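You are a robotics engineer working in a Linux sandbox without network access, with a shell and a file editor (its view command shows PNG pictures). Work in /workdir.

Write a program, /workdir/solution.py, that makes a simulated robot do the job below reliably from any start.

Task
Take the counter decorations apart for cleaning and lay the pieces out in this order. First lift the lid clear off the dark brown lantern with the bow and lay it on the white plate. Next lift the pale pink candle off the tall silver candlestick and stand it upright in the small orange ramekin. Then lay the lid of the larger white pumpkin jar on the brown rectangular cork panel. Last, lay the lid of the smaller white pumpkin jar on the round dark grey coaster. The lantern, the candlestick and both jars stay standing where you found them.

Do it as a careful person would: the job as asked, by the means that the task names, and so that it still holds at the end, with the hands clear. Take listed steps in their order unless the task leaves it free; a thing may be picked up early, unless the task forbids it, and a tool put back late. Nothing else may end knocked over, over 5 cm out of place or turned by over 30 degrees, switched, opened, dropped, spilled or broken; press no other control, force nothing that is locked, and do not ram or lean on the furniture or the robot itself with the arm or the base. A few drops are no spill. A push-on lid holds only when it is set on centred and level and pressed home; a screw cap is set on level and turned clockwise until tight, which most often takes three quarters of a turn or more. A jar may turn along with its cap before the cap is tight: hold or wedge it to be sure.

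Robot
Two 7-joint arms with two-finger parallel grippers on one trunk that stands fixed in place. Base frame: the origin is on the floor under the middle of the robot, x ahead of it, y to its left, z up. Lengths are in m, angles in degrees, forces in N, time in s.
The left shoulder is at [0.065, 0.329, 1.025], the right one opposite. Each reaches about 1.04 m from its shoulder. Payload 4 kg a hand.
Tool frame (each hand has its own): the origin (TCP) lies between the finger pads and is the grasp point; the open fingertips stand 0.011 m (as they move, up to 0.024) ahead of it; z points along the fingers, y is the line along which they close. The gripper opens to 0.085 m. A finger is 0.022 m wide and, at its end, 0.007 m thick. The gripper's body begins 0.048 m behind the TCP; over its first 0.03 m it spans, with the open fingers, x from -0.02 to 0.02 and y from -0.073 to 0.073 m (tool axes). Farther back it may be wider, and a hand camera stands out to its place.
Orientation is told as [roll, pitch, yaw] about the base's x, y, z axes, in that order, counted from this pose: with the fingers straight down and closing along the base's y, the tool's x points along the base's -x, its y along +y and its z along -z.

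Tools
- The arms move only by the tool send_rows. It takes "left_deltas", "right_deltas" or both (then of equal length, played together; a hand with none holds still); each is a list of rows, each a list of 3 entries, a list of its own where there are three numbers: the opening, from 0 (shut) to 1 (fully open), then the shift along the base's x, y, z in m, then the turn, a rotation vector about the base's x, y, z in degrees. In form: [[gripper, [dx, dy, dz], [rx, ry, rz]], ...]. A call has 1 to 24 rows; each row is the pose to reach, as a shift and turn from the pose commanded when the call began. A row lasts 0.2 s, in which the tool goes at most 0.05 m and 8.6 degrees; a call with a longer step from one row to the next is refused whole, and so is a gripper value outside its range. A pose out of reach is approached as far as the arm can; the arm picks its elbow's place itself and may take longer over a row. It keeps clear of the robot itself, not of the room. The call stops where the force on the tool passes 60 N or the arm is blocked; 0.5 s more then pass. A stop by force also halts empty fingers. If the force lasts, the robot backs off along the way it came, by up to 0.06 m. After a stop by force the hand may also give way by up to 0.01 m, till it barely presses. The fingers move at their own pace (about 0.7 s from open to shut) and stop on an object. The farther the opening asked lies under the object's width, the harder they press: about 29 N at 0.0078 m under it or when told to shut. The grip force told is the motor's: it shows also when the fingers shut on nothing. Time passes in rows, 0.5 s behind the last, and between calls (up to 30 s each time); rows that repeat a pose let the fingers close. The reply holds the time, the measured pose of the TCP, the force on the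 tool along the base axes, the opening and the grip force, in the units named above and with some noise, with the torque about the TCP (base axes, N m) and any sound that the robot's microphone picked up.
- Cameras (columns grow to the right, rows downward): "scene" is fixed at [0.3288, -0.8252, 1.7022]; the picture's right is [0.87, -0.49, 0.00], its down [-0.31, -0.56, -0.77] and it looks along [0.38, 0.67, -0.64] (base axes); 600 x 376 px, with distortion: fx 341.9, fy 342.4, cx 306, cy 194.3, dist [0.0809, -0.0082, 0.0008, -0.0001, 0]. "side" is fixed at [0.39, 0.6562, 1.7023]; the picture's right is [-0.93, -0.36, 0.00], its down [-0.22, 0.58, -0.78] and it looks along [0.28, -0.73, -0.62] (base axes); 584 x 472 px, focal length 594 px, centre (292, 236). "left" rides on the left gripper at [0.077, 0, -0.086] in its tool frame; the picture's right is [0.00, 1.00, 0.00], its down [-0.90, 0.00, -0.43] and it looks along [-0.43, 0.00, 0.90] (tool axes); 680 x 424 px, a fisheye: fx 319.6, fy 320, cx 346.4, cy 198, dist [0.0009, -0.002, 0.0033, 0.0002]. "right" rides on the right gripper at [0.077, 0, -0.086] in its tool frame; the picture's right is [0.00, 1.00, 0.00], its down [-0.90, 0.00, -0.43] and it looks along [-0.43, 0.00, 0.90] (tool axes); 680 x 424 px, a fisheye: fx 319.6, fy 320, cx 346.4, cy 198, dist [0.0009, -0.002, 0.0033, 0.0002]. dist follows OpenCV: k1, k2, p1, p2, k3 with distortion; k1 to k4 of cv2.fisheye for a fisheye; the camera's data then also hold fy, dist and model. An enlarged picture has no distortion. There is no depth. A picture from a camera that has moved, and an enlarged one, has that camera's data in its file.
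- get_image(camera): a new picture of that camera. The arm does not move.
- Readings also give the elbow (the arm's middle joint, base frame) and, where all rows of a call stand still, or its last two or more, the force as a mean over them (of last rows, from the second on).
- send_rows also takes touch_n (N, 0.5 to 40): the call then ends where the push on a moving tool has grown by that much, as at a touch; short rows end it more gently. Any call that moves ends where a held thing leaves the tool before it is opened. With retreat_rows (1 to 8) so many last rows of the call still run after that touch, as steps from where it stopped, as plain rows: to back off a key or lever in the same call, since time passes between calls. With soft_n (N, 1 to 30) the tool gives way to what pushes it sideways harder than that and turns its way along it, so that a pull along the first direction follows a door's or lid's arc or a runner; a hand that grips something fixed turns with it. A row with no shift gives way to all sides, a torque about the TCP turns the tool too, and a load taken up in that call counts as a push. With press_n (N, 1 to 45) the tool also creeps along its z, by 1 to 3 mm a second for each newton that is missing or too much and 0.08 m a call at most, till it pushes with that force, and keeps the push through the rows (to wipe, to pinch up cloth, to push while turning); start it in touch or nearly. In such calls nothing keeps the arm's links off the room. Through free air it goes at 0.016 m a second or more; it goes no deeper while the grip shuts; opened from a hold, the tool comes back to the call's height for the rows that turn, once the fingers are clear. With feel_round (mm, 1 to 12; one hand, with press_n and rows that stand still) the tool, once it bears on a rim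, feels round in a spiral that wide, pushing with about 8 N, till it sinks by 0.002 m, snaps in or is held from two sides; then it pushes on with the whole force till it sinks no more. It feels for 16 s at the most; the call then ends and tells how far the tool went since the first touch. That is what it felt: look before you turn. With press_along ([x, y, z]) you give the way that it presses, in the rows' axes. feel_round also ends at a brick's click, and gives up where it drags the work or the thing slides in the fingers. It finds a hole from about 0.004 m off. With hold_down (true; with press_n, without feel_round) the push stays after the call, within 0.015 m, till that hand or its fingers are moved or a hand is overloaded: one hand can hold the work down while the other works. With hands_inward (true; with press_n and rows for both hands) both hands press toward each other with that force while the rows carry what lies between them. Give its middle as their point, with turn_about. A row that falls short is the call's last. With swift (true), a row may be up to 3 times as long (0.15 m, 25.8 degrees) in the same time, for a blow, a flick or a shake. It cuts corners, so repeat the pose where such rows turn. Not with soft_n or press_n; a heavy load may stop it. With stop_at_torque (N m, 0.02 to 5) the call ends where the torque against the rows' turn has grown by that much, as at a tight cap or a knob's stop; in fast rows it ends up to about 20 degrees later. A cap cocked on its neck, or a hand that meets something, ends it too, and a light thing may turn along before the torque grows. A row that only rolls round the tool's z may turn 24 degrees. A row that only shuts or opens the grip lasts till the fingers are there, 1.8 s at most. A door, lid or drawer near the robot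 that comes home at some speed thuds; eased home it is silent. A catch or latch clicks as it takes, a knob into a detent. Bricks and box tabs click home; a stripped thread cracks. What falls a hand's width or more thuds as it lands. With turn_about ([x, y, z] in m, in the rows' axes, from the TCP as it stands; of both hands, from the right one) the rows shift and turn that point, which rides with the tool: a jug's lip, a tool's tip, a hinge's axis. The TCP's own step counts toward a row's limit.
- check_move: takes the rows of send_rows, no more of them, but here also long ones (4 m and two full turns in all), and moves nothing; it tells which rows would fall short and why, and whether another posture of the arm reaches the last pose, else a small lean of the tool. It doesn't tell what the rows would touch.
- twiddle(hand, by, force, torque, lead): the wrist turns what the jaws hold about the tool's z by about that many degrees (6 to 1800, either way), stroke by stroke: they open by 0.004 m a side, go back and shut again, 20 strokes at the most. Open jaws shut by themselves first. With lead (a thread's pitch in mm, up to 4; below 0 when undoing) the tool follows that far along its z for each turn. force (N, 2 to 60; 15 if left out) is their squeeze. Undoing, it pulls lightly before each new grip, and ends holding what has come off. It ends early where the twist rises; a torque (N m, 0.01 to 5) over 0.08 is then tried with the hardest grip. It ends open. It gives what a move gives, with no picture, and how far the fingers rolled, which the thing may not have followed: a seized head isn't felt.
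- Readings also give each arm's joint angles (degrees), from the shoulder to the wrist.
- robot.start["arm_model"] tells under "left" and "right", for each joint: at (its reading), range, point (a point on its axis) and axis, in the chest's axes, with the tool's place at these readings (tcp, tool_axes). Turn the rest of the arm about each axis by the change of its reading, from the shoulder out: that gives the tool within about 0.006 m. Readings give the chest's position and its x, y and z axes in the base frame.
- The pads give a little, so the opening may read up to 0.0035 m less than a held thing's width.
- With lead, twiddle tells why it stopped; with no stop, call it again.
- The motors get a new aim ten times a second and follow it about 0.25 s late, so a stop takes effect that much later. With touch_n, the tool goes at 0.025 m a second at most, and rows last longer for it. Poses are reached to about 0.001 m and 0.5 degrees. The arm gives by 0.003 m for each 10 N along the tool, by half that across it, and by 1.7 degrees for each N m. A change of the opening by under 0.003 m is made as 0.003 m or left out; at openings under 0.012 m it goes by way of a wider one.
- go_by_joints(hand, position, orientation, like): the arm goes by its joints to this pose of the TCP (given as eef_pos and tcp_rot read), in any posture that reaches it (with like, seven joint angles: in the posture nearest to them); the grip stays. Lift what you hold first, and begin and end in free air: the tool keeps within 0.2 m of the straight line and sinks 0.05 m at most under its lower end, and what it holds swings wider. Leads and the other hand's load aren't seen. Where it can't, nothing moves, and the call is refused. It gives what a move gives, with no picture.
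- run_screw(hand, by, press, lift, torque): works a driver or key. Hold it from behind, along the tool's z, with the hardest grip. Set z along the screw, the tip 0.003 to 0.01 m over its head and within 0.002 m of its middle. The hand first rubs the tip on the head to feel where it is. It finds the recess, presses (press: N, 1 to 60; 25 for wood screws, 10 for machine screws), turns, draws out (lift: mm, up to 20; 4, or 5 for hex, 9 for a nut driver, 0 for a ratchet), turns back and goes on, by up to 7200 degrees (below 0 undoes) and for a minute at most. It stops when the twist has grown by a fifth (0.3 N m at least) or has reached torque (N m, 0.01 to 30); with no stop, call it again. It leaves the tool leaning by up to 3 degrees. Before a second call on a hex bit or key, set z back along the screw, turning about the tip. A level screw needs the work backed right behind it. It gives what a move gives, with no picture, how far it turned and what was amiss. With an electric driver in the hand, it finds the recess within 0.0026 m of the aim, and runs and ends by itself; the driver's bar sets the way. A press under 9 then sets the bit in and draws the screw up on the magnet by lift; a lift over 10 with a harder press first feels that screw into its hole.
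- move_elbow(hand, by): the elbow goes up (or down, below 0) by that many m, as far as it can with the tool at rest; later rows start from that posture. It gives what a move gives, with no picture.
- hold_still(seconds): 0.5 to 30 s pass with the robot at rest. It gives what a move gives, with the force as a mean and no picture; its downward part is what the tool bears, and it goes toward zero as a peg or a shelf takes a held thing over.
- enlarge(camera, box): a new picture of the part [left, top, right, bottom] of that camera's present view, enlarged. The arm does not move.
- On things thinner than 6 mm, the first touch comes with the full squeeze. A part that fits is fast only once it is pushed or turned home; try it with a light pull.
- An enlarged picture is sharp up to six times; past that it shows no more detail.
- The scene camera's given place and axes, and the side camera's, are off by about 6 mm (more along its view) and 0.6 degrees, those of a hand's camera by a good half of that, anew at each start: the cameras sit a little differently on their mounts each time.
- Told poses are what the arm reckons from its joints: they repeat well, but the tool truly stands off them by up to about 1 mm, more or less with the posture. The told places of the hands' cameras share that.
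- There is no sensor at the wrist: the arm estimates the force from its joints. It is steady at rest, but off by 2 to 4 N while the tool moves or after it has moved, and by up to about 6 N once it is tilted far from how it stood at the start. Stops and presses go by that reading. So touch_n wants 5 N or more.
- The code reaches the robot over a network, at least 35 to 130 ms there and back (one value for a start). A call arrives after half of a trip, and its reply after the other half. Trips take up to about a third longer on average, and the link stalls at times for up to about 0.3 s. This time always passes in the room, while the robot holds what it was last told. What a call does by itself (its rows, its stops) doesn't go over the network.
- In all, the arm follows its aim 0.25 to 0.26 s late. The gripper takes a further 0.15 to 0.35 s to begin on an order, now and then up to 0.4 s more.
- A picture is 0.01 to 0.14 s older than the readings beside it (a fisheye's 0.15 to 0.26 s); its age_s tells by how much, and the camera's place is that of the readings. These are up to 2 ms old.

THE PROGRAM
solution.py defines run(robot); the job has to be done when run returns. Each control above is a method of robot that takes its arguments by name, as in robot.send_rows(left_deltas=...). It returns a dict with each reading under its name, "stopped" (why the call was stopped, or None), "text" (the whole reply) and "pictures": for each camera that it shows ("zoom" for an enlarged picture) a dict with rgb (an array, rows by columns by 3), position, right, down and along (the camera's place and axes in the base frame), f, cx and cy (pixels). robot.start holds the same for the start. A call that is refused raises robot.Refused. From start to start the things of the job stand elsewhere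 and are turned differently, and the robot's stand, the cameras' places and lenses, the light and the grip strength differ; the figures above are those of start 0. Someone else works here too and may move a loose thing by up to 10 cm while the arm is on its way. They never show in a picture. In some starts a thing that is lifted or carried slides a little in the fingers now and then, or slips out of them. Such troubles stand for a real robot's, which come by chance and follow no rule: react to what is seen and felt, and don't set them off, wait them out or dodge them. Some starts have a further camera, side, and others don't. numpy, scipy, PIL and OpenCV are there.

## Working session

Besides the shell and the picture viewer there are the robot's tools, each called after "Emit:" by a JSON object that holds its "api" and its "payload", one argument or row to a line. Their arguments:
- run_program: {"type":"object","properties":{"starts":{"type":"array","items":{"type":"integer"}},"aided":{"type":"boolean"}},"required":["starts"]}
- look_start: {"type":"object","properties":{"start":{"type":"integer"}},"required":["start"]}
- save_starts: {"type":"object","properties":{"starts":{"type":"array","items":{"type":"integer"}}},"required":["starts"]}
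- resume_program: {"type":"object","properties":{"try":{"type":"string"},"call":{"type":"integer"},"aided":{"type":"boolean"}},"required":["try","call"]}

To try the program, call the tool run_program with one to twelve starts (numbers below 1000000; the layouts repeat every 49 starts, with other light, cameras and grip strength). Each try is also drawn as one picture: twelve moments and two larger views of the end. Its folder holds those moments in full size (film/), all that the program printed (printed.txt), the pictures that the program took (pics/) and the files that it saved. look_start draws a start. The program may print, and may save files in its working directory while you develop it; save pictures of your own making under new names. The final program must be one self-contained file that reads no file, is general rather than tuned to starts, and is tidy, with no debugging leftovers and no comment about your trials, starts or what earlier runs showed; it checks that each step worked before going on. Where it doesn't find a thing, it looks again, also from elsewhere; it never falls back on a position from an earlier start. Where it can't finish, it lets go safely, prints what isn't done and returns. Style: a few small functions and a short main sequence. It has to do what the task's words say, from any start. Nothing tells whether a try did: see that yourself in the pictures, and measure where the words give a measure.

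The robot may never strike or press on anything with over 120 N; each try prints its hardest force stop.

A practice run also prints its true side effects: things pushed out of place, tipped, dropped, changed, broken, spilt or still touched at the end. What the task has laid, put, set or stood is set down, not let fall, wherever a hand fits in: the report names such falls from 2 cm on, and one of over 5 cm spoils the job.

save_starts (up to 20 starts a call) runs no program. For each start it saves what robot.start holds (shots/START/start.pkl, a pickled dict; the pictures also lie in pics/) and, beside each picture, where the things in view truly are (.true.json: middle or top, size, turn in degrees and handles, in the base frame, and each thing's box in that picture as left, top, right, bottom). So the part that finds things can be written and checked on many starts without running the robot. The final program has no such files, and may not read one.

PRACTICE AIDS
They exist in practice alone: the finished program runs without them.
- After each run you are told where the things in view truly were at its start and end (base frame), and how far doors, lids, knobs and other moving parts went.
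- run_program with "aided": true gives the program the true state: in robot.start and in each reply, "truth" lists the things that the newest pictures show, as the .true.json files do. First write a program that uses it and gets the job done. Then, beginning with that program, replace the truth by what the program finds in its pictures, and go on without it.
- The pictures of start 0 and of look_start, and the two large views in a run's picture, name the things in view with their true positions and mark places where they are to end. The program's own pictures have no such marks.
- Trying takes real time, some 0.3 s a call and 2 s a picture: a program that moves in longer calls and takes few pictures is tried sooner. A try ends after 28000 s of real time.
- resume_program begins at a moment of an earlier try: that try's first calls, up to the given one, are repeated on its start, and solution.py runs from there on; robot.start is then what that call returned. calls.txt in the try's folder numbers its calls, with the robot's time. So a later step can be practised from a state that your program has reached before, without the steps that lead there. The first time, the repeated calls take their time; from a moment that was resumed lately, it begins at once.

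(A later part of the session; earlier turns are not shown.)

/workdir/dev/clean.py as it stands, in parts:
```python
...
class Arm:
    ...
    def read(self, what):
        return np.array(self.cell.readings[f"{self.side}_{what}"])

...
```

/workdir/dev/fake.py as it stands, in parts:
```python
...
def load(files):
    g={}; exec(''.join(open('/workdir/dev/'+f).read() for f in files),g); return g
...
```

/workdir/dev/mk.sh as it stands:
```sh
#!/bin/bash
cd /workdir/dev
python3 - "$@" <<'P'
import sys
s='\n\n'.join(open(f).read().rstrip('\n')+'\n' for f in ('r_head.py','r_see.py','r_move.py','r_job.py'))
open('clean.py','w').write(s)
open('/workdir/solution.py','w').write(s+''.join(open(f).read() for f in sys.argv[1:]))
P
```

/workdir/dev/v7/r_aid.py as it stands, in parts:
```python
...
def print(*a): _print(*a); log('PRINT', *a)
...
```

Emit:
{"api": "run_program", "payload": {
  "starts": [98,99,100,101]
}}

```text
start 98: the program ran to its end; ended at 376 s after 141 calls; force stops 0; side effects: none; picture: runs/051_start98/film.png
truly, at the start (base frame, m): lantern lid middle [0.67, 0.15, 1.154], turned -90.0 degrees; side plate middle [0.65, -0.07, 0.925], turned -90.0 degrees; mauve cone candle middle [0.67, 0.32, 1.265], turned -90.0 degrees; orange ramekin middle [0.882, 0.187, 0.938], turned 70.0 degrees; large pumpkin jar lid middle [0.93, -0.18, 1.131], turned -90.0 degrees; blistered cork panel middle [0.66, -0.284, 0.922], turned -176.0 degrees; small pumpkin jar lid middle [0.9, -0.395, 1.111], turned -90.0 degrees; slate coaster middle [0.583, -0.482, 0.918], turned 87.0 degrees; silver candlestick middle [0.67, 0.32, 1.065], turned -90.0 degrees; brown candle lantern middle [0.662, 0.15, 1.057], turned -90.0 degrees; home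 catalogue middle [0.668, 0.593, 0.991], turned -96.0 degrees; home catalogue middle [0.669, 0.574, 0.952], turned -86.0 degrees; home catalogue middle [0.68, 0.583, 0.979], turned -90.0 degrees; home catalogue middle [0.682, 0.576, 0.967], turned -89.0 degrees; home catalogue middle [0.674, 0.581, 0.937], turned -86.0 degrees; home catalogue middle [0.67, 0.586, 0.923], turned -95.0 degrees
truly, at the end (base frame, m): lantern lid middle [0.649, -0.068, 0.952], turned -88.0 degrees; side plate middle [0.65, -0.07, 0.925], turned -90.0 degrees; mauve cone candle middle [0.886, 0.182, 0.969], turned -61.0 degrees; orange ramekin middle [0.882, 0.187, 0.938], turned 70.0 degrees; large pumpkin jar lid middle [0.665, -0.287, 0.961], turned -111.0 degrees; blistered cork panel middle [0.66, -0.284, 0.922], turned -176.0 degrees; small pumpkin jar lid middle [0.582, -0.48, 0.953], turned -70.0 degrees; slate coaster middle [0.583, -0.482, 0.918], turned 87.0 degrees
truly, parts that move: baking cabinet top drawer slides from 0 (shut) to 420 (open) mm: 0 at the start, 0 to 0 on the way, 0 at the end; china cupboard right door turns from 0 (shut) to 100 (open) degrees: 0 at the start, 0 to 0 on the way, 0 at the end; sewing basket lid turns from 0 (shut) to 100 (open) degrees: -0 at the start, -0 to -0 on the way, -0 at the end

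start 99: the program ran to its end; ended at 365 s after 139 calls; force stops 0; side effects: none; picture: runs/051_start99/film.png
truly, at the start (base frame, m): lantern lid middle [0.62, 0.15, 1.154], turned -90.0 degrees; side plate middle [0.6, -0.07, 0.925], turned -90.0 degrees; mauve cone candle middle [0.62, 0.32, 1.265], turned -90.0 degrees; orange ramekin middle [0.976, 0.044, 0.938], turned -114.0 degrees; large pumpkin jar lid middle [0.88, -0.18, 1.131], turned -90.0 degrees; blistered cork panel middle [0.62, -0.26, 0.922], turned 0.0 degrees; small pumpkin jar lid middle [0.85, -0.395, 1.111], turned -90.0 degrees; slate coaster middle [0.658, -0.431, 0.918], turned 166.0 degrees; silver candlestick middle [0.62, 0.32, 1.065], turned -90.0 degrees; brown candle lantern middle [0.612, 0.15, 1.057], turned -90.0 degrees; home catalogue middle [0.618, 0.593, 0.991], turned -96.0 degrees; home catalogue middle [0.619, 0.574, 0.952], turned -86.0 degrees; home catalogue middle [0.63, 0.583, 0.979], turned -90.0 degrees; home catalogue middle [0.632, 0.576, 0.967], turned -89.0 degrees; home catalogue middle [0.624, 0.581, 0.937], turned -86.0 degrees; home catalogue middle [0.62, 0.586, 0.923], turned -95.0 degrees
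truly, at the end (base frame, m): lantern lid middle [0.601, -0.069, 0.952], turned -90.0 degrees; side plate middle [0.6, -0.07, 0.925], turned -90.0 degrees; mauve cone candle middle [0.977, 0.045, 0.969], turned -111.0 degrees; orange ramekin middle [0.976, 0.044, 0.938], turned -114.0 degrees; large pumpkin jar lid middle [0.627, -0.254, 0.961], turned -113.0 degrees; blistered cork panel middle [0.62, -0.26, 0.922], turned 0.0 degrees; small pumpkin jar lid middle [0.658, -0.424, 0.953], turned -65.0 degrees; slate coaster middle [0.658, -0.431, 0.918], turned 166.0 degrees; silver candlestick middle [0.62, 0.32, 1.065], turned -90.0 degrees
truly, parts that move: sewing basket lid turns from 0 (shut) to 100 (open) degrees: -0 at the start, -0 to -0 on the way, -0 at the end; baking cabinet top drawer slides from 0 (shut) to 420 (open) mm: 0 at the start, 0 to 0 on the way, 0 at the end; china cupboard right door turns from 0 (shut) to 100 (open) degrees: 0 at the start, 0 to 0 on the way, 0 at the end

start 100: the program ran to its end; ended at 351 s after 140 calls; force stops 0; side effects: none; picture: runs/051_start100/film.png
truly, at the start (base frame, m): lantern lid middle [0.67, 0.25, 1.154], turned -90.0 degrees; side plate middle [0.65, 0.03, 0.925], turned -90.0 degrees; mauve cone candle middle [0.67, 0.42, 1.265], turned -90.0 degrees; orange ramekin middle [0.826, 0.223, 0.938], turned 163.0 degrees; large pumpkin jar lid middle [0.93, -0.08, 1.131], turned -90.0 degrees; blistered cork panel middle [0.67, -0.16, 0.922], turned 0.0 degrees; small pumpkin jar lid middle [0.9, -0.295, 1.111], turned -90.0 degrees; slate coaster middle [0.717, -0.339, 0.918], turned -73.0 degrees; brown candle lantern middle [0.662, 0.25, 1.057], turned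 -90.0 degrees; silver candlestick middle [0.67, 0.42, 1.065], turned -90.0 degrees; sewing basket lid middle [0.679, -0.59, 1.094], turned to -0.0 degrees (shut 0.0, open 100.0); wicker sewing basket middle [0.68, -0.59, 0.997], turned -90.0 degrees
truly, at the end (base frame, m): lantern lid middle [0.651, 0.029, 0.952], turned -89.0 degrees; side plate middle [0.65, 0.03, 0.925], turned -90.0 degrees; mauve cone candle middle [0.824, 0.227, 0.969], turned -70.0 degrees; orange ramekin middle [0.826, 0.223, 0.938], turned 163.0 degrees; large pumpkin jar lid middle [0.672, -0.156, 0.961], turned -104.0 degrees; blistered cork panel middle [0.67, -0.16, 0.922], turned 0.0 degrees; small pumpkin jar lid middle [0.721, -0.328, 0.953], turned -107.0 degrees; slate coaster middle [0.717, -0.339, 0.918], turned -73.0 degrees
truly, parts that move: sewing basket lid turns from 0 (shut) to 100 (open) degrees: -0 at the start, -0 to -0 on the way, -0 at the end; baking cabinet top drawer slides from 0 (shut) to 420 (open) mm: 0 at the start, 0 to 0 on the way, 0 at the end; china cupboard right door turns from 0 (shut) to 100 (open) degrees: 0 at the start, 0 to 0 on the way, 0 at the end

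start 101: the program ran to its end; ended at 365 s after 138 calls; force stops 0; side effects: none; picture: runs/051_start101/film.png
truly, at the start (base frame, m): lantern lid middle [0.62, 0.2, 1.154], turned -90.0 degrees; side plate middle [0.6, -0.02, 0.925], turned -90.0 degrees; mauve cone candle middle [0.62, 0.37, 1.265], turned -90.0 degrees; orange ramekin middle [0.826, 0.132, 0.938], turned 0.0 degrees; large pumpkin jar lid middle [0.88, -0.13, 1.131], turned -90.0 degrees; blistered cork panel middle [0.62, -0.21, 0.922], turned 0.0 degrees; small pumpkin jar lid middle [0.85, -0.345, 1.111], turned -90.0 degrees; slate coaster middle [0.569, -0.355, 0.918], turned -169.0 degrees; silver candlestick middle [0.62, 0.37, 1.065], turned -90.0 degrees; brown candle lantern middle [0.612, 0.2, 1.057], turned -90.0 degrees; sewing basket lid middle [0.629, -0.64, 1.094], turned to -0.0 degrees (shut 0.0, open 100.0); home catalogue middle [0.618, 0.643, 0.991], turned -96.0 degrees; home catalogue middle [0.619, 0.624, 0.952], turned -86.0 degrees; home catalogue middle [0.63, 0.633, 0.979], turned -90.0 degrees; home catalogue middle [0.632, 0.626, 0.967], turned -89.0 degrees; wicker sewing basket middle [0.63, -0.64, 0.997], turned -90.0 degrees
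truly, at the end (base frame, m): lantern lid middle [0.601, -0.02, 0.952], turned -89.0 degrees; side plate middle [0.6, -0.02, 0.925], turned -90.0 degrees; mauve cone candle middle [0.824, 0.132, 0.969], turned -88.0 degrees; orange ramekin middle [0.826, 0.132, 0.938], turned 0.0 degrees; large pumpkin jar lid middle [0.622, -0.208, 0.961], turned -111.0 degrees; blistered cork panel middle [0.62, -0.21, 0.922], turned 0.0 degrees; small pumpkin jar lid middle [0.567, -0.352, 0.953], turned -47.0 degrees; slate coaster middle [0.569, -0.355, 0.918], turned -169.0 degrees; silver candlestick middle [0.62, 0.37, 1.065], turned -90.0 degrees; brown candle lantern middle [0.612, 0.2, 1.057], turned -90.0 degrees
truly, parts that move: sewing basket lid turns from 0 (shut) to 100 (open) degrees: -0 at the start, -0 to -0 on the way, -0 at the end; baking cabinet top drawer slides from 0 (shut) to 420 (open) mm: 0 at the start, 0 to 0 on the way, 0 at the end; china cupboard right door turns from 0 (shut) to 100 (open) degrees: 0 at the start, 0 to 0 on the way, 0 at the end
```

View /workdir/runs/051_start100/film.png

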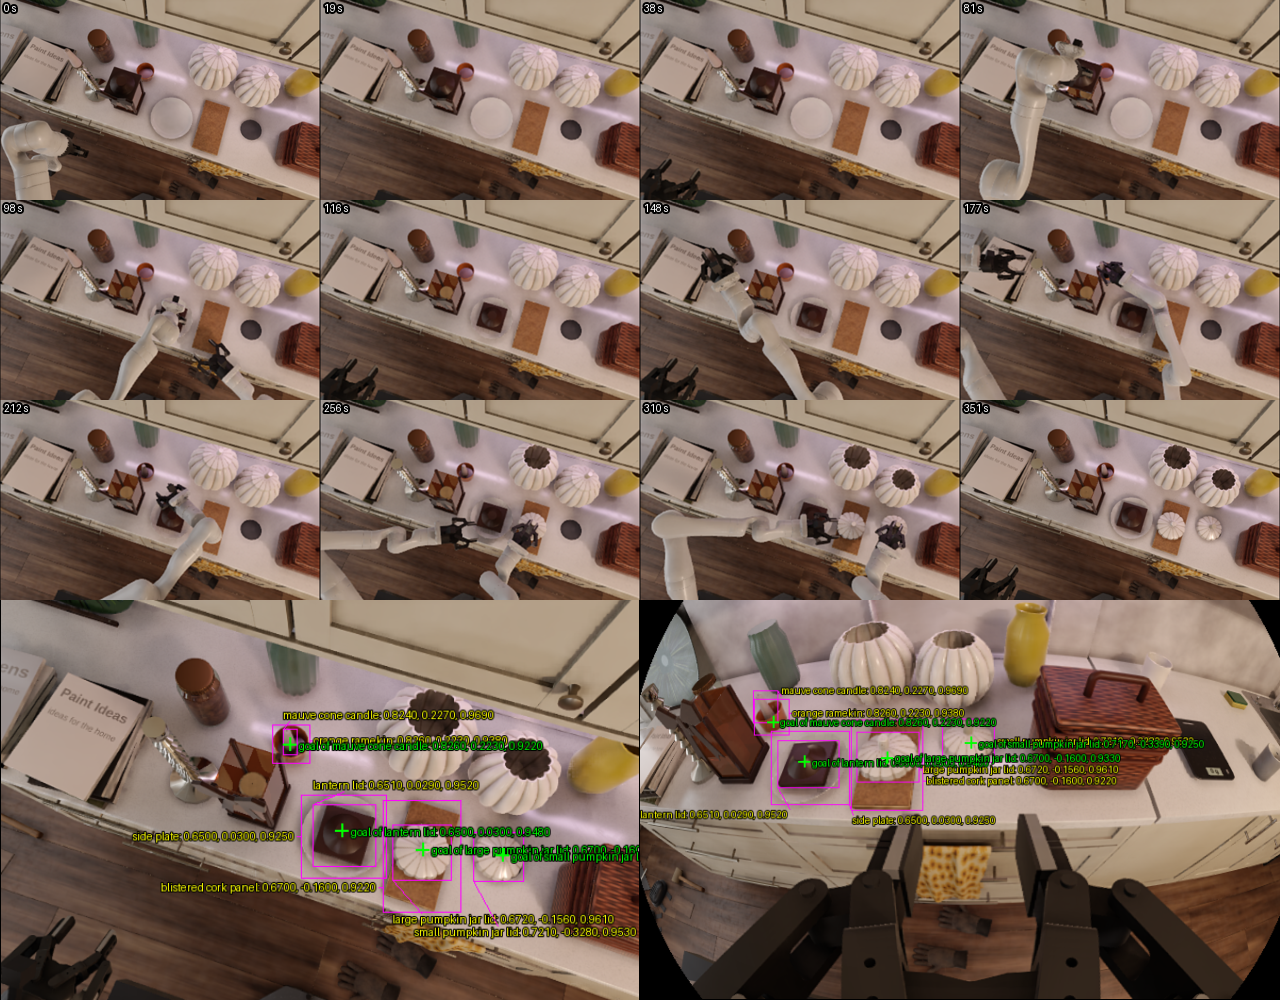

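```bash
cd /workdir/dev && cat > w50.py <<'P'
import glob,pickle,numpy as np,re,sys
np.set_printoptions(precision=1,suppress=True,linewidth=200)
for d in sorted(sum([glob.glob('/workdir/runs/%s_*'%p) for p in sys.argv[1:]],[])):
    sh=sorted(glob.glob(d+'/shot_*.pkl'))
    if not sh: continue
    T=pickle.load(open(sh[-1],'rb'))['true']
    out=[]
    for a,b in (('lantern lid','plate'),('candle','ramekin'),('large lid','cork panel'),('small lid','coaster')):
        out.append('%s t%.0f'%((T[a][:2]-T[b][:2])*1e3,T[a][4]))
    log=open(d+'/log.txt').read()
    ch=re.findall(r"choose right \['coaster'\] \[(.*?)\]",log); pk=re.findall(r"choose right \['small lid'\] \[(.*?)\]",log); cf=re.findall(r"confirm small lid.*err \[(.*?)\]",log)
    print(d[-11:],' '.join('%-18s'%o for o in out),'|',*[re.sub(' +',' ',x) for x in pk[-1:]+ch[-1:]+cf[-2:]],sep=' ; ')
P
python3 w50.py 048 050
```

```text
048_start35 ; [-2.  0.] t0       [ 5. -4.] t0       [3. 3.] t0         [-2.  2.] t0       ; | ; -0.109 78.  ; 32.506 0.242 -0. 0.  ;  0.1 -0.3 0.  ; -5.6 -0.9 7.1
048_start64 ; [ 3. -1.] t1       [ 2. -1.] t0       [ 1. -2.] t0       [0. 3.] t0         ; | ; -0.389 78.  ; 35.816 -0.567 -0. 0.  ; -1.3 0.4 0.  ; -3.2 -2.5 4.2
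048_start66 ; [-1.  0.] t0       [2. 1.] t0         [4. 2.] t0         [-1.  9.] t0       ; | ; -0.036 78.  ; 44.557 -0.142 -0. 0.  ; -1.2 -0.5 0.  ; -2.1 -2. 0.5
048_start69 ; [1. 0.] t0         [ 1. -3.] t0       [-4.  2.] t0       [-19. -31.] t0     ; | ; -0.194 78.  ; 12.032 31.74 -0.008 -0.03  ; -0.9 -1.4 0. 
048_start71 ; [ 2. -1.] t1       [1. 3.] t0         [ 3. -1.] t0       [-1.  3.] t0       ; | ;  2.391 78.  ; 23.396 -0.008 -0. -0.  ; -0.2 -1.7 0.  ; -2.6 -2. 1. 
048_start72 ; [-1. -2.] t1       [-5.  6.] t0       [5. 7.] t0         [ 1. 10.] t0       ; | ; -3.127 78.  ;  2.616 -1.451 0. 0.  ; -0.5 1.3 0.  ; -1.4 1.2 -0.1
050_start49 ; [ 1. -1.] t1       [-3.  0.] t0       [3. 2.] t0         [-2.  6.] t0       ; | ;  2.358 78.  ; 27.189 0.571 0. 0.  ; -1.1 -0.1 0.  ; -3.6 -1.1 3.1
050_start73 ; [0. 0.] t0         [0. 2.] t0         [1. 1.] t0         [-3.  6.] t0       ; | ;  0.009 78.  ; 32.211 0.153 -0. -0.  ; -0.6 -1.5 0.  ; -1.1 2. 1.5
050_start74 ; [-1. -1.] t0       [1. 6.] t0         [5. 5.] t0         [-3.  8.] t0       ; | ;  0.195 78.  ; 42.337 0.007 -0. -0.  ; -2.7 1.9 0.  ; -2. 0.6 1.2
050_start75 ; [1. 1.] t0         [1. 0.] t0         [2. 2.] t0         [-4.  5.] t0       ; | ; -0.396 78.  ; 35.905 0.398 0. -0.001 ; -0.2 -0.1 0.  ; -1.6 1.9 1.4
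050_start76 ; [ 1. -2.] t0       [1. 1.] t0         [2. 0.] t0         [ 2. 11.] t0       ; | ;  0.097 78.  ; 14.504 -1.146 0. 0.  ; -1.2 1.3 0.  ; -1.1 -3.3 14.3
050_start77 ; [3. 0.] t1         [-1.  2.] t0       [5. 6.] t0         [1. 6.] t0         ; | ;  0.235 30.  ; -7.735 0.74 -0. 0.  ; -2.1 0.6 -1.2 ; -3.7 1.7 1.8
050_start79 ; [ 0. -1.] t0       [0. 2.] t0         [5. 4.] t0         [5. 5.] t0         ; | ; -0.074 78.  ; -29.67 -0.359 0. 0.  ; 0.3 0.5 0.  ; 0.6 2.2 0.4
050_start80 ; [-1.  0.] t0       [ 3. -3.] t0       [ 5. -1.] t0       [-3.  6.] t0       ; | ; -1.605 78.  ; 33.98 0.123 0. -0.  ; -0.4 -0. 0.  ; -0.7 0.7 0.9
050_start81 ; [-1. -1.] t0       [ 1. -3.] t0       [3. 0.] t0         [-3.  5.] t0       ; | ; -0.074 78.  ; 37.628 -0.958 -0. 0.  ; 0.2 0.4 0.  ; -2.5 -0.9 2.4
050_start82 ; [4. 0.] t2         [-164.  393.] t95  [260.  80.] t0     [324.  -7.] t0     ; |
050_start83 ; [1. 1.] t0         [ 2. -1.] t0       [ 1. -1.] t0       [1. 0.] t0         ; | ;  0.051 78.  ; -55.237 0.505 -0. 0.  ; 0.4 0.4 0.  ; -2.3 -2.7 4.3
050_start84 ; [3. 0.] t1         [ 2. -2.] t0       [5. 5.] t0         [-2.  6.] t0       ; | ; -0.296 78.  ; 32.672 0.365 -0. 0.  ; -1.2 -0.5 0.  ; -4.4 5.4 8.5
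```

```bash
cd /workdir/runs && for d in 050_start{49,73,74,75,76,79,80,81,83,84} 048_start{66,72}; do echo "$d $(grep -E 'watch coaster|HOLD small|touch' $d/log.txt | tail -4 | sed -E 's/ +/ /g; s/tcp.*//; s/^ ?[0-9]+ [0-9]+//' | tr '\n' '|' | cut -c1-330)"; done
```

```text
050_start49  touch True dz 4.1 w 0.0216| HOLD small lid [-0.0209 -0.0001 0.0153] tilt 7.0 w 0.0221 0.0232 | watch coaster [17] share 1.25 err [-1.5 2.4 0. ]| touch True dz 3.1 w 0.0216|
050_start73  touch True dz 0.6 w 0.0248| touch True dz 4.5 w 0.0216| watch coaster [17] share 1.38 err [-2. 2.6 0. ]| touch True dz 1.5 w 0.0216|
050_start74  touch True dz 1.0 w 0.0247| touch True dz 2.3 w 0.022| watch coaster [17] share 1.28 err [-1.8 3.5 0. ]| touch True dz 1.1 w 0.0217|
050_start75  touch True dz -0.0 w 0.0248| touch True dz 3.2 w 0.0216| watch coaster [17] share 1.26 err [-1.9 2.3 0. ]| touch True dz 1.3 w 0.0216|
050_start76  touch True dz 7.7 w 0.0216| HOLD small lid [-0.0352 -0.0048 0.0189] tilt 0.0 w 0.0223 0.0228 | watch coaster [17] share 0.87 err [0.1 2.9 0. ]| touch True dz 14.3 w 0.0223|
050_start79  touch True dz 0.2 w 0.0249| touch True dz 2.1 w 0.0215| watch coaster [17] share 1.43 err [1.7 1. 0. ]| touch True dz 0.5 w 0.0215|
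050_start80  touch True dz 0.4 w 0.0256| touch True dz 3.1 w 0.0218| watch coaster [17] share 1.23 err [-1.5 2.9 0. ]| touch True dz 0.9 w 0.0218|
050_start81  touch True dz 0.8 w 0.0248| touch True dz 4.7 w 0.0215| watch coaster [17] share 1.23 err [-0.5 3. 0. ]| touch True dz 2.4 w 0.0215|
050_start83  touch True dz 0.4 w 0.0249| touch True dz 7.2 w 0.0215| watch coaster [17] share 1.11 err [ 0.3 -1.4 0. ]| touch True dz 4.3 w 0.0215|
050_start84  touch True dz 8.4 w 0.0216| HOLD small lid [-0.0223 -0.0006 0.0155] tilt 8.0 w 0.0216 0.0236 | watch coaster [24] share 1.15 err [-1.1 3.5 0. ]| touch True dz 8.4 w 0.0216|
048_start66  touch True dz 1.0 w 0.0249| touch True dz 1.9 w 0.0216| watch coaster [17] share 1.28 err [0.9 2.2 0. ]| touch True dz 0.5 w 0.0216|
048_start72  touch True dz 0.2 w 0.0252| touch True dz 2.2 w 0.0216| watch coaster [17] share 0.92 err [-2. 5.8 0. ]| touch True dz -0.1 w 0.0216|
```

```bash
cd /workdir/dev && ./mk.sh r_aid.py
```

```text
(no output)
```

Emit:
{"api": "run_program", "payload": {
  "starts": [102,103,104,105,106,107,108,109,110,111,112,113],
  "aided": true
}}

```text
start 102: the program ran to its end; ended at 351 s after 137 calls; force stops 0; side effects: none; picture: runs/052_start102/film.png
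truly, at the start (base frame, m): lantern lid middle [0.62, 0.15, 1.154], turned -90.0 degrees; side plate middle [0.554, -0.067, 0.925], turned 4.0 degrees; mauve cone candle middle [0.62, 0.32, 1.265], turned -90.0 degrees; orange ramekin middle [0.789, 0.068, 0.938], turned -156.0 degrees; large pumpkin jar lid middle [0.88, -0.18, 1.131], turned -90.0 degrees; blistered cork panel middle [0.62, -0.26, 0.922], turned 0.0 degrees; small pumpkin jar lid middle [0.85, -0.395, 1.111], turned -90.0 degrees; slate coaster middle [0.595, -0.401, 0.918], turned -45.0 degrees; silver candlestick middle [0.62, 0.32, 1.065], turned -90.0 degrees; brown candle lantern middle [0.612, 0.15, 1.057], turned -90.0 degrees; home catalogue middle [0.618, 0.593, 0.991], turned -96.0 degrees; home catalogue middle [0.619, 0.574, 0.952], turned -86.0 degrees; home catalogue middle [0.63, 0.583, 0.979], turned -90.0 degrees; home catalogue middle [0.632, 0.576, 0.967], turned -89.0 degrees; home catalogue middle [0.624, 0.581, 0.937], turned -86.0 degrees; home catalogue middle [0.62, 0.586, 0.923], turned -95.0 degrees
truly, at the end (base frame, m): lantern lid middle [0.555, -0.066, 0.952], turned -89.0 degrees; side plate middle [0.554, -0.067, 0.925], turned 4.0 degrees; mauve cone candle middle [0.789, 0.07, 0.969], turned -68.0 degrees; orange ramekin middle [0.789, 0.068, 0.938], turned -156.0 degrees; large pumpkin jar lid middle [0.623, -0.26, 0.961], turned -112.0 degrees; blistered cork panel middle [0.62, -0.26, 0.922], turned 0.0 degrees; small pumpkin jar lid middle [0.591, -0.395, 0.953], turned -50.0 degrees; slate coaster middle [0.595, -0.401, 0.918], turned -45.0 degrees; silver candlestick middle [0.62, 0.32, 1.065], turned -90.0 degrees
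truly, parts that move: sewing basket lid turns from 0 (shut) to 100 (open) degrees: -0 at the start, -0 to -0 on the way, -0 at the end; baking cabinet top drawer slides from 0 (shut) to 420 (open) mm: 0 at the start, 0 to 0 on the way, 0 at the end; china cupboard right door turns from 0 (shut) to 100 (open) degrees: 0 at the start, 0 to 0 on the way, 0 at the end

start 103: the program ran to its end; ended at 455 s after 177 calls; force stops 0; side effects: none; picture: runs/052_start103/film.png
truly, at the start (base frame, m): lantern lid middle [0.67, 0.15, 1.154], turned -90.0 degrees; side plate middle [0.65, -0.07, 0.925], turned -90.0 degrees; mauve cone candle middle [0.67, 0.32, 1.265], turned -90.0 degrees; orange ramekin middle [0.833, 0.232, 0.938], turned 0.0 degrees; large pumpkin jar lid middle [0.93, -0.18, 1.131], turned -90.0 degrees; blistered cork panel middle [0.67, -0.26, 0.922], turned 0.0 degrees; small pumpkin jar lid middle [0.9, -0.395, 1.111], turned -90.0 degrees; slate coaster middle [0.73, -0.462, 0.918], turned -103.0 degrees; silver candlestick middle [0.67, 0.32, 1.065], turned -90.0 degrees; brown candle lantern middle [0.662, 0.15, 1.057], turned -90.0 degrees; home catalogue middle [0.668, 0.593, 0.991], turned -96.0 degrees; home catalogue middle [0.669, 0.574, 0.952], turned -86.0 degrees; home catalogue middle [0.68, 0.583, 0.979], turned -90.0 degrees; home catalogue middle [0.682, 0.576, 0.967], turned -89.0 degrees; home catalogue middle [0.674, 0.581, 0.937], turned -86.0 degrees; home catalogue middle [0.67, 0.586, 0.923], turned -95.0 degrees
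truly, at the end (base frame, m): lantern lid middle [0.651, -0.07, 0.952], turned -89.0 degrees; side plate middle [0.65, -0.07, 0.925], turned -90.0 degrees; mauve cone candle middle [0.838, 0.227, 0.969], turned -59.0 degrees; orange ramekin middle [0.833, 0.232, 0.938], turned -1.0 degrees; large pumpkin jar lid middle [0.676, -0.26, 0.961], turned -102.0 degrees; blistered cork panel middle [0.67, -0.26, 0.922], turned 0.0 degrees; small pumpkin jar lid middle [0.734, -0.457, 0.953], turned -91.0 degrees; slate coaster middle [0.73, -0.462, 0.918], turned -103.0 degrees
truly, parts that move: baking cabinet top drawer slides from 0 (shut) to 420 (open) mm: 0 at the start, 0 to 0 on the way, 0 at the end; china cupboard right door turns from 0 (shut) to 100 (open) degrees: 0 at the start, 0 to 0 on the way, 0 at the end; sewing basket lid turns from 0 (shut) to 100 (open) degrees: -0 at the start, -0 to -0 on the way, -0 at the end
Trouble: the candle does not sit well in the fingers.

start 104: the program ran to its end; ended at 354 s after 139 calls; force stops 0; side effects: none; picture: runs/052_start104/film.png
truly, at the start (base frame, m): lantern lid middle [0.62, 0.2, 1.154], turned -90.0 degrees; side plate middle [0.556, 0.01, 0.925], turned -1.0 degrees; mauve cone candle middle [0.62, 0.37, 1.265], turned -90.0 degrees; orange ramekin middle [0.954, 0.066, 0.938], turned 34.0 degrees; large pumpkin jar lid middle [0.88, -0.13, 1.131], turned -90.0 degrees; blistered cork panel middle [0.587, -0.182, 0.922], turned 2.0 degrees; small pumpkin jar lid middle [0.85, -0.345, 1.111], turned -90.0 degrees; slate coaster middle [0.66, -0.373, 0.918], turned 141.0 degrees; silver candlestick middle [0.62, 0.37, 1.065], turned -90.0 degrees; brown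 candle lantern middle [0.612, 0.2, 1.057], turned -90.0 degrees; sewing basket lid middle [0.629, -0.64, 1.094], turned to -0.0 degrees (shut 0.0, open 100.0); home catalogue middle [0.618, 0.643, 0.991], turned -96.0 degrees; home catalogue middle [0.619, 0.624, 0.952], turned -86.0 degrees; home catalogue middle [0.63, 0.633, 0.979], turned -90.0 degrees; home catalogue middle [0.632, 0.626, 0.967], turned -89.0 degrees; wicker sewing basket middle [0.63, -0.64, 0.997], turned -90.0 degrees
truly, at the end (base frame, m): lantern lid middle [0.556, 0.009, 0.952], turned -86.0 degrees; side plate middle [0.556, 0.01, 0.925], turned -1.0 degrees; mauve cone candle middle [0.953, 0.066, 0.969], turned -129.0 degrees; orange ramekin middle [0.954, 0.066, 0.938], turned 34.0 degrees; large pumpkin jar lid middle [0.591, -0.182, 0.961], turned -115.0 degrees; blistered cork panel middle [0.587, -0.182, 0.922], turned 2.0 degrees; small pumpkin jar lid middle [0.659, -0.368, 0.953], turned -67.0 degrees; slate coaster middle [0.66, -0.372, 0.918], turned 141.0 degrees; silver candlestick middle [0.62, 0.37, 1.065], turned -90.0 degrees
truly, parts that move: sewing basket lid turns from 0 (shut) to 100 (open) degrees: -0 at the start, -0 to -0 on the way, -0 at the end; baking cabinet top drawer slides from 0 (shut) to 420 (open) mm: 0 at the start, 0 to 0 on the way, 0 at the end; china cupboard right door turns from 0 (shut) to 100 (open) degrees: 0 at the start, 0 to 0 on the way, 0 at the end

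start 105: the program ran to its end; ended at 370 s after 140 calls; force stops 0; side effects: none; picture: runs/052_start105/film.png
truly, at the start (base frame, m): lantern lid middle [0.67, 0.25, 1.154], turned -90.0 degrees; side plate middle [0.65, 0.03, 0.925], turned -90.0 degrees; mauve cone candle middle [0.67, 0.42, 1.265], turned -90.0 degrees; orange ramekin middle [0.817, 0.183, 0.938], turned 2.0 degrees; large pumpkin jar lid middle [0.93, -0.08, 1.131], turned -90.0 degrees; blistered cork panel middle [0.67, -0.16, 0.922], turned 0.0 degrees; small pumpkin jar lid middle [0.9, -0.295, 1.111], turned -90.0 degrees; slate coaster middle [0.637, -0.384, 0.918], turned -109.0 degrees; brown candle lantern middle [0.662, 0.25, 1.057], turned -90.0 degrees; silver candlestick middle [0.67, 0.42, 1.065], turned -90.0 degrees; sewing basket lid middle [0.679, -0.59, 1.094], turned to -0.0 degrees (shut 0.0, open 100.0); wicker sewing basket middle [0.68, -0.59, 0.997], turned -90.0 degrees
truly, at the end (base frame, m): lantern lid middle [0.649, 0.029, 0.952], turned -90.0 degrees; side plate middle [0.65, 0.03, 0.925], turned -90.0 degrees; mauve cone candle middle [0.814, 0.181, 0.969], turned -73.0 degrees; orange ramekin middle [0.817, 0.183, 0.938], turned 2.0 degrees; large pumpkin jar lid middle [0.672, -0.157, 0.961], turned -103.0 degrees; blistered cork panel middle [0.67, -0.16, 0.922], turned 0.0 degrees; small pumpkin jar lid middle [0.642, -0.375, 0.953], turned -129.0 degrees; slate coaster middle [0.637, -0.384, 0.918], turned -109.0 degrees
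truly, parts that move: sewing basket lid turns from 0 (shut) to 100 (open) degrees: -0 at the start, -0 to -0 on the way, -0 at the end; baking cabinet top drawer slides from 0 (shut) to 420 (open) mm: 0 at the start, 0 to 0 on the way, 0 at the end; china cupboard right door turns from 0 (shut) to 100 (open) degrees: 0 at the start, 0 to 0 on the way, 0 at the end

start 106: the program ran to its end; ended at 451 s after 181 calls; force stops 0; side effects: none; picture: runs/052_start106/film.png
truly, at the start (base frame, m): lantern lid middle [0.67, 0.25, 1.154], turned -90.0 degrees; side plate middle [0.65, 0.03, 0.925], turned -90.0 degrees; mauve cone candle middle [0.67, 0.42, 1.265], turned -90.0 degrees; orange ramekin middle [0.955, 0.12, 0.938], turned -48.0 degrees; large pumpkin jar lid middle [0.93, -0.08, 1.131], turned -90.0 degrees; blistered cork panel middle [0.67, -0.16, 0.922], turned 0.0 degrees; small pumpkin jar lid middle [0.9, -0.295, 1.111], turned -90.0 degrees; slate coaster middle [0.611, -0.349, 0.918], turned 28.0 degrees; brown candle lantern middle [0.662, 0.25, 1.057], turned -90.0 degrees; silver candlestick middle [0.67, 0.42, 1.065], turned -90.0 degrees; sewing basket lid middle [0.679, -0.59, 1.094], turned to -0.0 degrees (shut 0.0, open 100.0); wicker sewing basket middle [0.68, -0.59, 0.997], turned -90.0 degrees
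truly, at the end (base frame, m): lantern lid middle [0.651, 0.029, 0.952], turned -90.0 degrees; side plate middle [0.65, 0.03, 0.925], turned -90.0 degrees; mauve cone candle middle [0.951, 0.122, 0.969], turned -123.0 degrees; orange ramekin middle [0.955, 0.12, 0.938], turned -48.0 degrees; large pumpkin jar lid middle [0.672, -0.159, 0.961], turned -94.0 degrees; blistered cork panel middle [0.67, -0.16, 0.922], turned 0.0 degrees; small pumpkin jar lid middle [0.616, -0.345, 0.953], turned -138.0 degrees; slate coaster middle [0.611, -0.349, 0.918], turned 28.0 degrees
truly, parts that move: sewing basket lid turns from 0 (shut) to 100 (open) degrees: -0 at the start, -0 to -0 on the way, -0 at the end; baking cabinet top drawer slides from 0 (shut) to 420 (open) mm: 0 at the start, 0 to 0 on the way, 0 at the end; china cupboard right door turns from 0 (shut) to 100 (open) degrees: 0 at the start, 0 to 0 on the way, 0 at the end
Trouble: the right arm fell short: out of reach.

start 107: the program ran to its end; ended at 349 s after 139 calls; force stops 0; side effects: none; picture: runs/052_start107/film.png
truly, at the start (base frame, m): lantern lid middle [0.67, 0.25, 1.154], turned -90.0 degrees; side plate middle [0.65, 0.03, 0.925], turned -90.0 degrees; mauve cone candle middle [0.67, 0.42, 1.265], turned -90.0 degrees; orange ramekin middle [0.958, 0.117, 0.938], turned -71.0 degrees; large pumpkin jar lid middle [0.93, -0.08, 1.131], turned -90.0 degrees; blistered cork panel middle [0.67, -0.16, 0.922], turned 0.0 degrees; small pumpkin jar lid middle [0.9, -0.295, 1.111], turned -90.0 degrees; slate coaster middle [0.637, -0.386, 0.918], turned -178.0 degrees; brown candle lantern middle [0.662, 0.25, 1.057], turned -90.0 degrees; silver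 candlestick middle [0.67, 0.42, 1.065], turned -90.0 degrees; sewing basket lid middle [0.679, -0.59, 1.094], turned to -0.0 degrees (shut 0.0, open 100.0); wicker sewing basket middle [0.68, -0.59, 0.997], turned -90.0 degrees
truly, at the end (base frame, m): lantern lid middle [0.65, 0.03, 0.952], turned -90.0 degrees; side plate middle [0.65, 0.03, 0.925], turned -90.0 degrees; mauve cone candle middle [0.952, 0.119, 0.969], turned -126.0 degrees; orange ramekin middle [0.958, 0.117, 0.938], turned -71.0 degrees; large pumpkin jar lid middle [0.67, -0.16, 0.961], turned -105.0 degrees; blistered cork panel middle [0.67, -0.16, 0.922], turned 0.0 degrees; small pumpkin jar lid middle [0.641, -0.383, 0.953], turned -130.0 degrees; slate coaster middle [0.637, -0.385, 0.918], turned -178.0 degrees
truly, parts that move: sewing basket lid turns from 0 (shut) to 100 (open) degrees: -0 at the start, -0 to -0 on the way, -0 at the end; baking cabinet top drawer slides from 0 (shut) to 420 (open) mm: 0 at the start, 0 to 0 on the way, 0 at the end; china cupboard right door turns from 0 (shut) to 100 (open) degrees: 0 at the start, 0 to 0 on the way, 0 at the end

start 108: the program ran to its end; ended at 1044 s after 374 calls; force stops 0; side effects: none; picture: runs/052_start108/film.png
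truly, at the start (base frame, m): lantern lid middle [0.62, 0.2, 1.154], turned -90.0 degrees; side plate middle [0.555, -0.046, 0.925], turned 92.0 degrees; mauve cone candle middle [0.62, 0.37, 1.265], turned -90.0 degrees; orange ramekin middle [0.836, 0.167, 0.938], turned -97.0 degrees; large pumpkin jar lid middle [0.88, -0.13, 1.131], turned -90.0 degrees; blistered cork panel middle [0.579, -0.24, 0.922], turned 178.0 degrees; small pumpkin jar lid middle [0.85, -0.345, 1.111], turned -90.0 degrees; slate coaster middle [0.675, -0.388, 0.918], turned -48.0 degrees; silver candlestick middle [0.62, 0.37, 1.065], turned -90.0 degrees; brown candle lantern middle [0.612, 0.2, 1.057], turned -90.0 degrees; sewing basket lid middle [0.629, -0.64, 1.094], turned to -0.0 degrees (shut 0.0, open 100.0); home catalogue middle [0.618, 0.643, 0.991], turned -96.0 degrees; home catalogue middle [0.619, 0.624, 0.952], turned -86.0 degrees; home catalogue middle [0.63, 0.633, 0.979], turned -90.0 degrees; home catalogue middle [0.632, 0.626, 0.967], turned -89.0 degrees; wicker sewing basket middle [0.63, -0.64, 0.997], turned -90.0 degrees
truly, at the end (base frame, m): lantern lid middle [0.554, -0.044, 0.952], turned -89.0 degrees; side plate middle [0.555, -0.046, 0.925], turned 92.0 degrees; mauve cone candle middle [0.839, 0.17, 0.969], turned -90.0 degrees; orange ramekin middle [0.836, 0.167, 0.938], turned -97.0 degrees; large pumpkin jar lid middle [0.58, -0.238, 0.961], turned 71.0 degrees; blistered cork panel middle [0.579, -0.24, 0.922], turned 178.0 degrees; small pumpkin jar lid middle [0.674, -0.382, 0.953], turned -72.0 degrees; slate coaster middle [0.675, -0.388, 0.918], turned -48.0 degrees; silver candlestick middle [0.62, 0.37, 1.065], turned -90.0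 degrees
truly, parts that move: sewing basket lid turns from 0 (shut) to 100 (open) degrees: -0 at the start, -0 to -0 on the way, -0 at the end; baking cabinet top drawer slides from 0 (shut) to 420 (open) mm: 0 at the start, 0 to 0 on the way, 0 at the end; china cupboard right door turns from 0 (shut) to 100 (open) degrees: 0 at the start, 0 to 0 on the way, 0 at the end
Trouble: the candle does not sit well in the fingers.
Trouble: the right arm fell short: stopped in row 6 (right hand): the held thing left the tool; the commanded pose is now the measured one.
Trouble: the large lid does not sit well in the fingers.

start 109: the program ran to its end; ended at 355 s after 139 calls; force stops 0; side effects: none; picture: runs/052_start109/film.png
truly, at the start (base frame, m): lantern lid middle [0.62, 0.2, 1.154], turned -90.0 degrees; side plate middle [0.573, 0.003, 0.925], turned -177.0 degrees; mauve cone candle middle [0.62, 0.37, 1.265], turned -90.0 degrees; orange ramekin middle [0.772, 0.221, 0.938], turned 104.0 degrees; large pumpkin jar lid middle [0.88, -0.13, 1.131], turned -90.0 degrees; blistered cork panel middle [0.62, -0.21, 0.922], turned 0.0 degrees; small pumpkin jar lid middle [0.85, -0.345, 1.111], turned -90.0 degrees; slate coaster middle [0.657, -0.414, 0.918], turned -104.0 degrees; silver candlestick middle [0.62, 0.37, 1.065], turned -90.0 degrees; brown candle lantern middle [0.612, 0.2, 1.057], turned -90.0 degrees; sewing basket lid middle [0.629, -0.64, 1.094], turned to -0.0 degrees (shut 0.0, open 100.0); home catalogue middle [0.618, 0.643, 0.991], turned -96.0 degrees; home catalogue middle [0.619, 0.624, 0.952], turned -86.0 degrees; home catalogue middle [0.63, 0.633, 0.979], turned -90.0 degrees; home catalogue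 middle [0.632, 0.626, 0.967], turned -89.0 degrees; wicker sewing basket middle [0.63, -0.64, 0.997], turned -90.0 degrees
truly, at the end (base frame, m): lantern lid middle [0.572, 0.004, 0.952], turned -89.0 degrees; side plate middle [0.573, 0.003, 0.925], turned -177.0 degrees; mauve cone candle middle [0.776, 0.22, 0.969], turned -54.0 degrees; orange ramekin middle [0.772, 0.221, 0.938], turned 104.0 degrees; large pumpkin jar lid middle [0.621, -0.208, 0.961], turned -114.0 degrees; blistered cork panel middle [0.62, -0.21, 0.922], turned 0.0 degrees; small pumpkin jar lid middle [0.658, -0.41, 0.953], turned -80.0 degrees; slate coaster middle [0.657, -0.414, 0.918], turned -104.0 degrees; silver candlestick middle [0.62, 0.37, 1.065], turned -90.0 degrees
truly, parts that move: sewing basket lid turns from 0 (shut) to 100 (open) degrees: -0 at the start, -0 to -0 on the way, -0 at the end; baking cabinet top drawer slides from 0 (shut) to 420 (open) mm: 0 at the start, 0 to 0 on the way, 0 at the end; china cupboard right door turns from 0 (shut) to 100 (open) degrees: 0 at the start, 0 to 0 on the way, 0 at the end

start 110: the program ran to its end; ended at 365 s after 138 calls; force stops 0; side effects: none; picture: runs/052_start110/film.png
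truly, at the start (base frame, m): lantern lid middle [0.62, 0.2, 1.154], turned -90.0 degrees; side plate middle [0.609, -0.005, 0.925], turned 94.0 degrees; mauve cone candle middle [0.62, 0.37, 1.265], turned -90.0 degrees; orange ramekin middle [0.769, 0.276, 0.938], turned 75.0 degrees; large pumpkin jar lid middle [0.88, -0.13, 1.131], turned -90.0 degrees; blistered cork panel middle [0.571, -0.215, 0.922], turned 12.0 degrees; small pumpkin jar lid middle [0.85, -0.345, 1.111], turned -90.0 degrees; slate coaster middle [0.614, -0.394, 0.918], turned 14.0 degrees; silver candlestick middle [0.62, 0.37, 1.065], turned -90.0 degrees; brown candle lantern middle [0.612, 0.2, 1.057], turned -90.0 degrees; sewing basket lid middle [0.629, -0.64, 1.094], turned to -0.0 degrees (shut 0.0, open 100.0); home catalogue middle [0.618, 0.643, 0.991], turned -96.0 degrees; home catalogue middle [0.619, 0.624, 0.952], turned -86.0 degrees; home catalogue middle [0.63, 0.633, 0.979], turned -90.0 degrees; home catalogue middle [0.632, 0.626, 0.967], turned -89.0 degrees; wicker sewing basket middle [0.63, -0.64, 0.997], turned -90.0 degrees
truly, at the end (base frame, m): lantern lid middle [0.61, -0.005, 0.952], turned -89.0 degrees; side plate middle [0.609, -0.005, 0.925], turned 94.0 degrees; mauve cone candle middle [0.773, 0.275, 0.969], turned -52.0 degrees; orange ramekin middle [0.769, 0.276, 0.938], turned 75.0 degrees; large pumpkin jar lid middle [0.577, -0.212, 0.961], turned -119.0 degrees; blistered cork panel middle [0.571, -0.215, 0.922], turned 12.0 degrees; small pumpkin jar lid middle [0.613, -0.388, 0.953], turned -62.0 degrees; slate coaster middle [0.614, -0.394, 0.918], turned 14.0 degrees; silver candlestick middle [0.62, 0.37, 1.065], turned -90.0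 degrees
truly, parts that move: sewing basket lid turns from 0 (shut) to 100 (open) degrees: -0 at the start, -0 to -0 on the way, -0 at the end; baking cabinet top drawer slides from 0 (shut) to 420 (open) mm: 0 at the start, 0 to 0 on the way, 0 at the end; china cupboard right door turns from 0 (shut) to 100 (open) degrees: 0 at the start, 0 to 0 on the way, 0 at the end

start 111: the program ran to its end; ended at 359 s after 138 calls; force stops 0; side effects: none; picture: runs/052_start111/film.png
truly, at the start (base frame, m): lantern lid middle [0.67, 0.2, 1.154], turned -90.0 degrees; side plate middle [0.605, -0.011, 0.925], turned -175.0 degrees; mauve cone candle middle [0.67, 0.37, 1.265], turned -90.0 degrees; orange ramekin middle [0.824, 0.219, 0.938], turned 22.0 degrees; large pumpkin jar lid middle [0.93, -0.13, 1.131], turned -90.0 degrees; blistered cork panel middle [0.67, -0.21, 0.922], turned 0.0 degrees; small pumpkin jar lid middle [0.9, -0.345, 1.111], turned -90.0 degrees; slate coaster middle [0.709, -0.357, 0.918], turned 96.0 degrees; silver candlestick middle [0.67, 0.37, 1.065], turned -90.0 degrees; brown candle lantern middle [0.662, 0.2, 1.057], turned -90.0 degrees; sewing basket lid middle [0.679, -0.64, 1.094], turned to -0.0 degrees (shut 0.0, open 100.0); home catalogue middle [0.668, 0.643, 0.991], turned -96.0 degrees; home catalogue middle [0.669, 0.624, 0.952], turned -86.0 degrees
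truly, at the end (base frame, m): lantern lid middle [0.605, -0.01, 0.952], turned -89.0 degrees; side plate middle [0.605, -0.011, 0.925], turned -175.0 degrees; mauve cone candle middle [0.832, 0.218, 0.969], turned -56.0 degrees; orange ramekin middle [0.824, 0.219, 0.938], turned 22.0 degrees; large pumpkin jar lid middle [0.674, -0.207, 0.961], turned -105.0 degrees; blistered cork panel middle [0.67, -0.21, 0.922], turned 0.0 degrees; small pumpkin jar lid middle [0.714, -0.354, 0.953], turned -87.0 degrees; slate coaster middle [0.709, -0.357, 0.918], turned 96.0 degrees
truly, parts that move: sewing basket lid turns from 0 (shut) to 100 (open) degrees: -0 at the start, -0 to -0 on the way, -0 at the end; baking cabinet top drawer slides from 0 (shut) to 420 (open) mm: 0 at the start, 0 to 0 on the way, 0 at the end; china cupboard right door turns from 0 (shut) to 100 (open) degrees: 0 at the start, 0 to 0 on the way, 0 at the end

start 112: the program ran to its end; ended at 359 s after 138 calls; force stops 0; side effects: none; picture: runs/052_start112/film.png
truly, at the start (base frame, m): lantern lid middle [0.67, 0.2, 1.154], turned -90.0 degrees; side plate middle [0.611, -0.017, 0.925], turned 174.0 degrees; mauve cone candle middle [0.67, 0.37, 1.265], turned -90.0 degrees; orange ramekin middle [0.832, 0.142, 0.938], turned -17.0 degrees; large pumpkin jar lid middle [0.93, -0.13, 1.131], turned -90.0 degrees; blistered cork panel middle [0.614, -0.228, 0.922], turned 8.0 degrees; small pumpkin jar lid middle [0.9, -0.345, 1.111], turned -90.0 degrees; slate coaster middle [0.692, -0.431, 0.918], turned 112.0 degrees; silver candlestick middle [0.67, 0.37, 1.065], turned -90.0 degrees; brown candle lantern middle [0.662, 0.2, 1.057], turned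 -90.0 degrees; sewing basket lid middle [0.679, -0.64, 1.094], turned to -0.0 degrees (shut 0.0, open 100.0); home catalogue middle [0.668, 0.643, 0.991], turned -96.0 degrees; home catalogue middle [0.669, 0.624, 0.952], turned -86.0 degrees
truly, at the end (base frame, m): lantern lid middle [0.611, -0.017, 0.952], turned -89.0 degrees; side plate middle [0.611, -0.017, 0.925], turned 174.0 degrees; mauve cone candle middle [0.834, 0.14, 0.969], turned -63.0 degrees; orange ramekin middle [0.832, 0.142, 0.938], turned -17.0 degrees; large pumpkin jar lid middle [0.618, -0.225, 0.961], turned -115.0 degrees; blistered cork panel middle [0.614, -0.228, 0.922], turned 8.0 degrees; small pumpkin jar lid middle [0.695, -0.43, 0.953], turned -113.0 degrees; slate coaster middle [0.692, -0.431, 0.918], turned 112.0 degrees
truly, parts that move: sewing basket lid turns from 0 (shut) to 100 (open) degrees: -0 at the start, -0 to -0 on the way, -0 at the end; baking cabinet top drawer slides from 0 (shut) to 420 (open) mm: 0 at the start, 0 to 0 on the way, 0 at the end; china cupboard right door turns from 0 (shut) to 100 (open) degrees: 0 at the start, 0 to 0 on the way, 0 at the end

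start 113: the program ran to its end; ended at 369 s after 141 calls; force stops 0; side effects: none; picture: runs/052_start113/film.png
truly, at the start (base frame, m): lantern lid middle [0.62, 0.2, 1.154], turned -90.0 degrees; side plate middle [0.6, -0.02, 0.925], turned -90.0 degrees; mauve cone candle middle [0.62, 0.37, 1.265], turned -90.0 degrees; orange ramekin middle [0.785, 0.23, 0.938], turned -78.0 degrees; large pumpkin jar lid middle [0.88, -0.13, 1.131], turned -90.0 degrees; blistered cork panel middle [0.62, -0.21, 0.922], turned 0.0 degrees; small pumpkin jar lid middle [0.85, -0.345, 1.111], turned -90.0 degrees; slate coaster middle [0.581, -0.376, 0.918], turned 66.0 degrees; silver candlestick middle [0.62, 0.37, 1.065], turned -90.0 degrees; brown candle lantern middle [0.612, 0.2, 1.057], turned -90.0 degrees; sewing basket lid middle [0.629, -0.64, 1.094], turned to -0.0 degrees (shut 0.0, open 100.0); home catalogue middle [0.618, 0.643, 0.991], turned -96.0 degrees; home catalogue middle [0.619, 0.624, 0.952], turned -86.0 degrees; home catalogue middle [0.63, 0.633, 0.979], turned -90.0 degrees; home catalogue middle [0.632, 0.626, 0.967], turned -89.0 degrees; wicker sewing basket middle [0.63, -0.64, 0.997], turned -90.0 degrees
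truly, at the end (base frame, m): lantern lid middle [0.601, -0.02, 0.952], turned -89.0 degrees; side plate middle [0.6, -0.02, 0.925], turned -90.0 degrees; mauve cone candle middle [0.787, 0.229, 0.969], turned -57.0 degrees; orange ramekin middle [0.785, 0.23, 0.938], turned -78.0 degrees; large pumpkin jar lid middle [0.625, -0.21, 0.961], turned -113.0 degrees; blistered cork panel middle [0.62, -0.21, 0.922], turned 0.0 degrees; small pumpkin jar lid middle [0.579, -0.37, 0.953], turned -55.0 degrees; slate coaster middle [0.581, -0.376, 0.918], turned 66.0 degrees; silver candlestick middle [0.62, 0.37, 1.065], turned -90.0 degrees
truly, parts that move: sewing basket lid turns from 0 (shut) to 100 (open) degrees: -0 at the start, -0 to -0 on the way, -0 at the end; baking cabinet top drawer slides from 0 (shut) to 420 (open) mm: 0 at the start, 0 to 0 on the way, 0 at the end; china cupboard right door turns from 0 (shut) to 100 (open) degrees: 0 at the start, 0 to 0 on the way, 0 at the end
```

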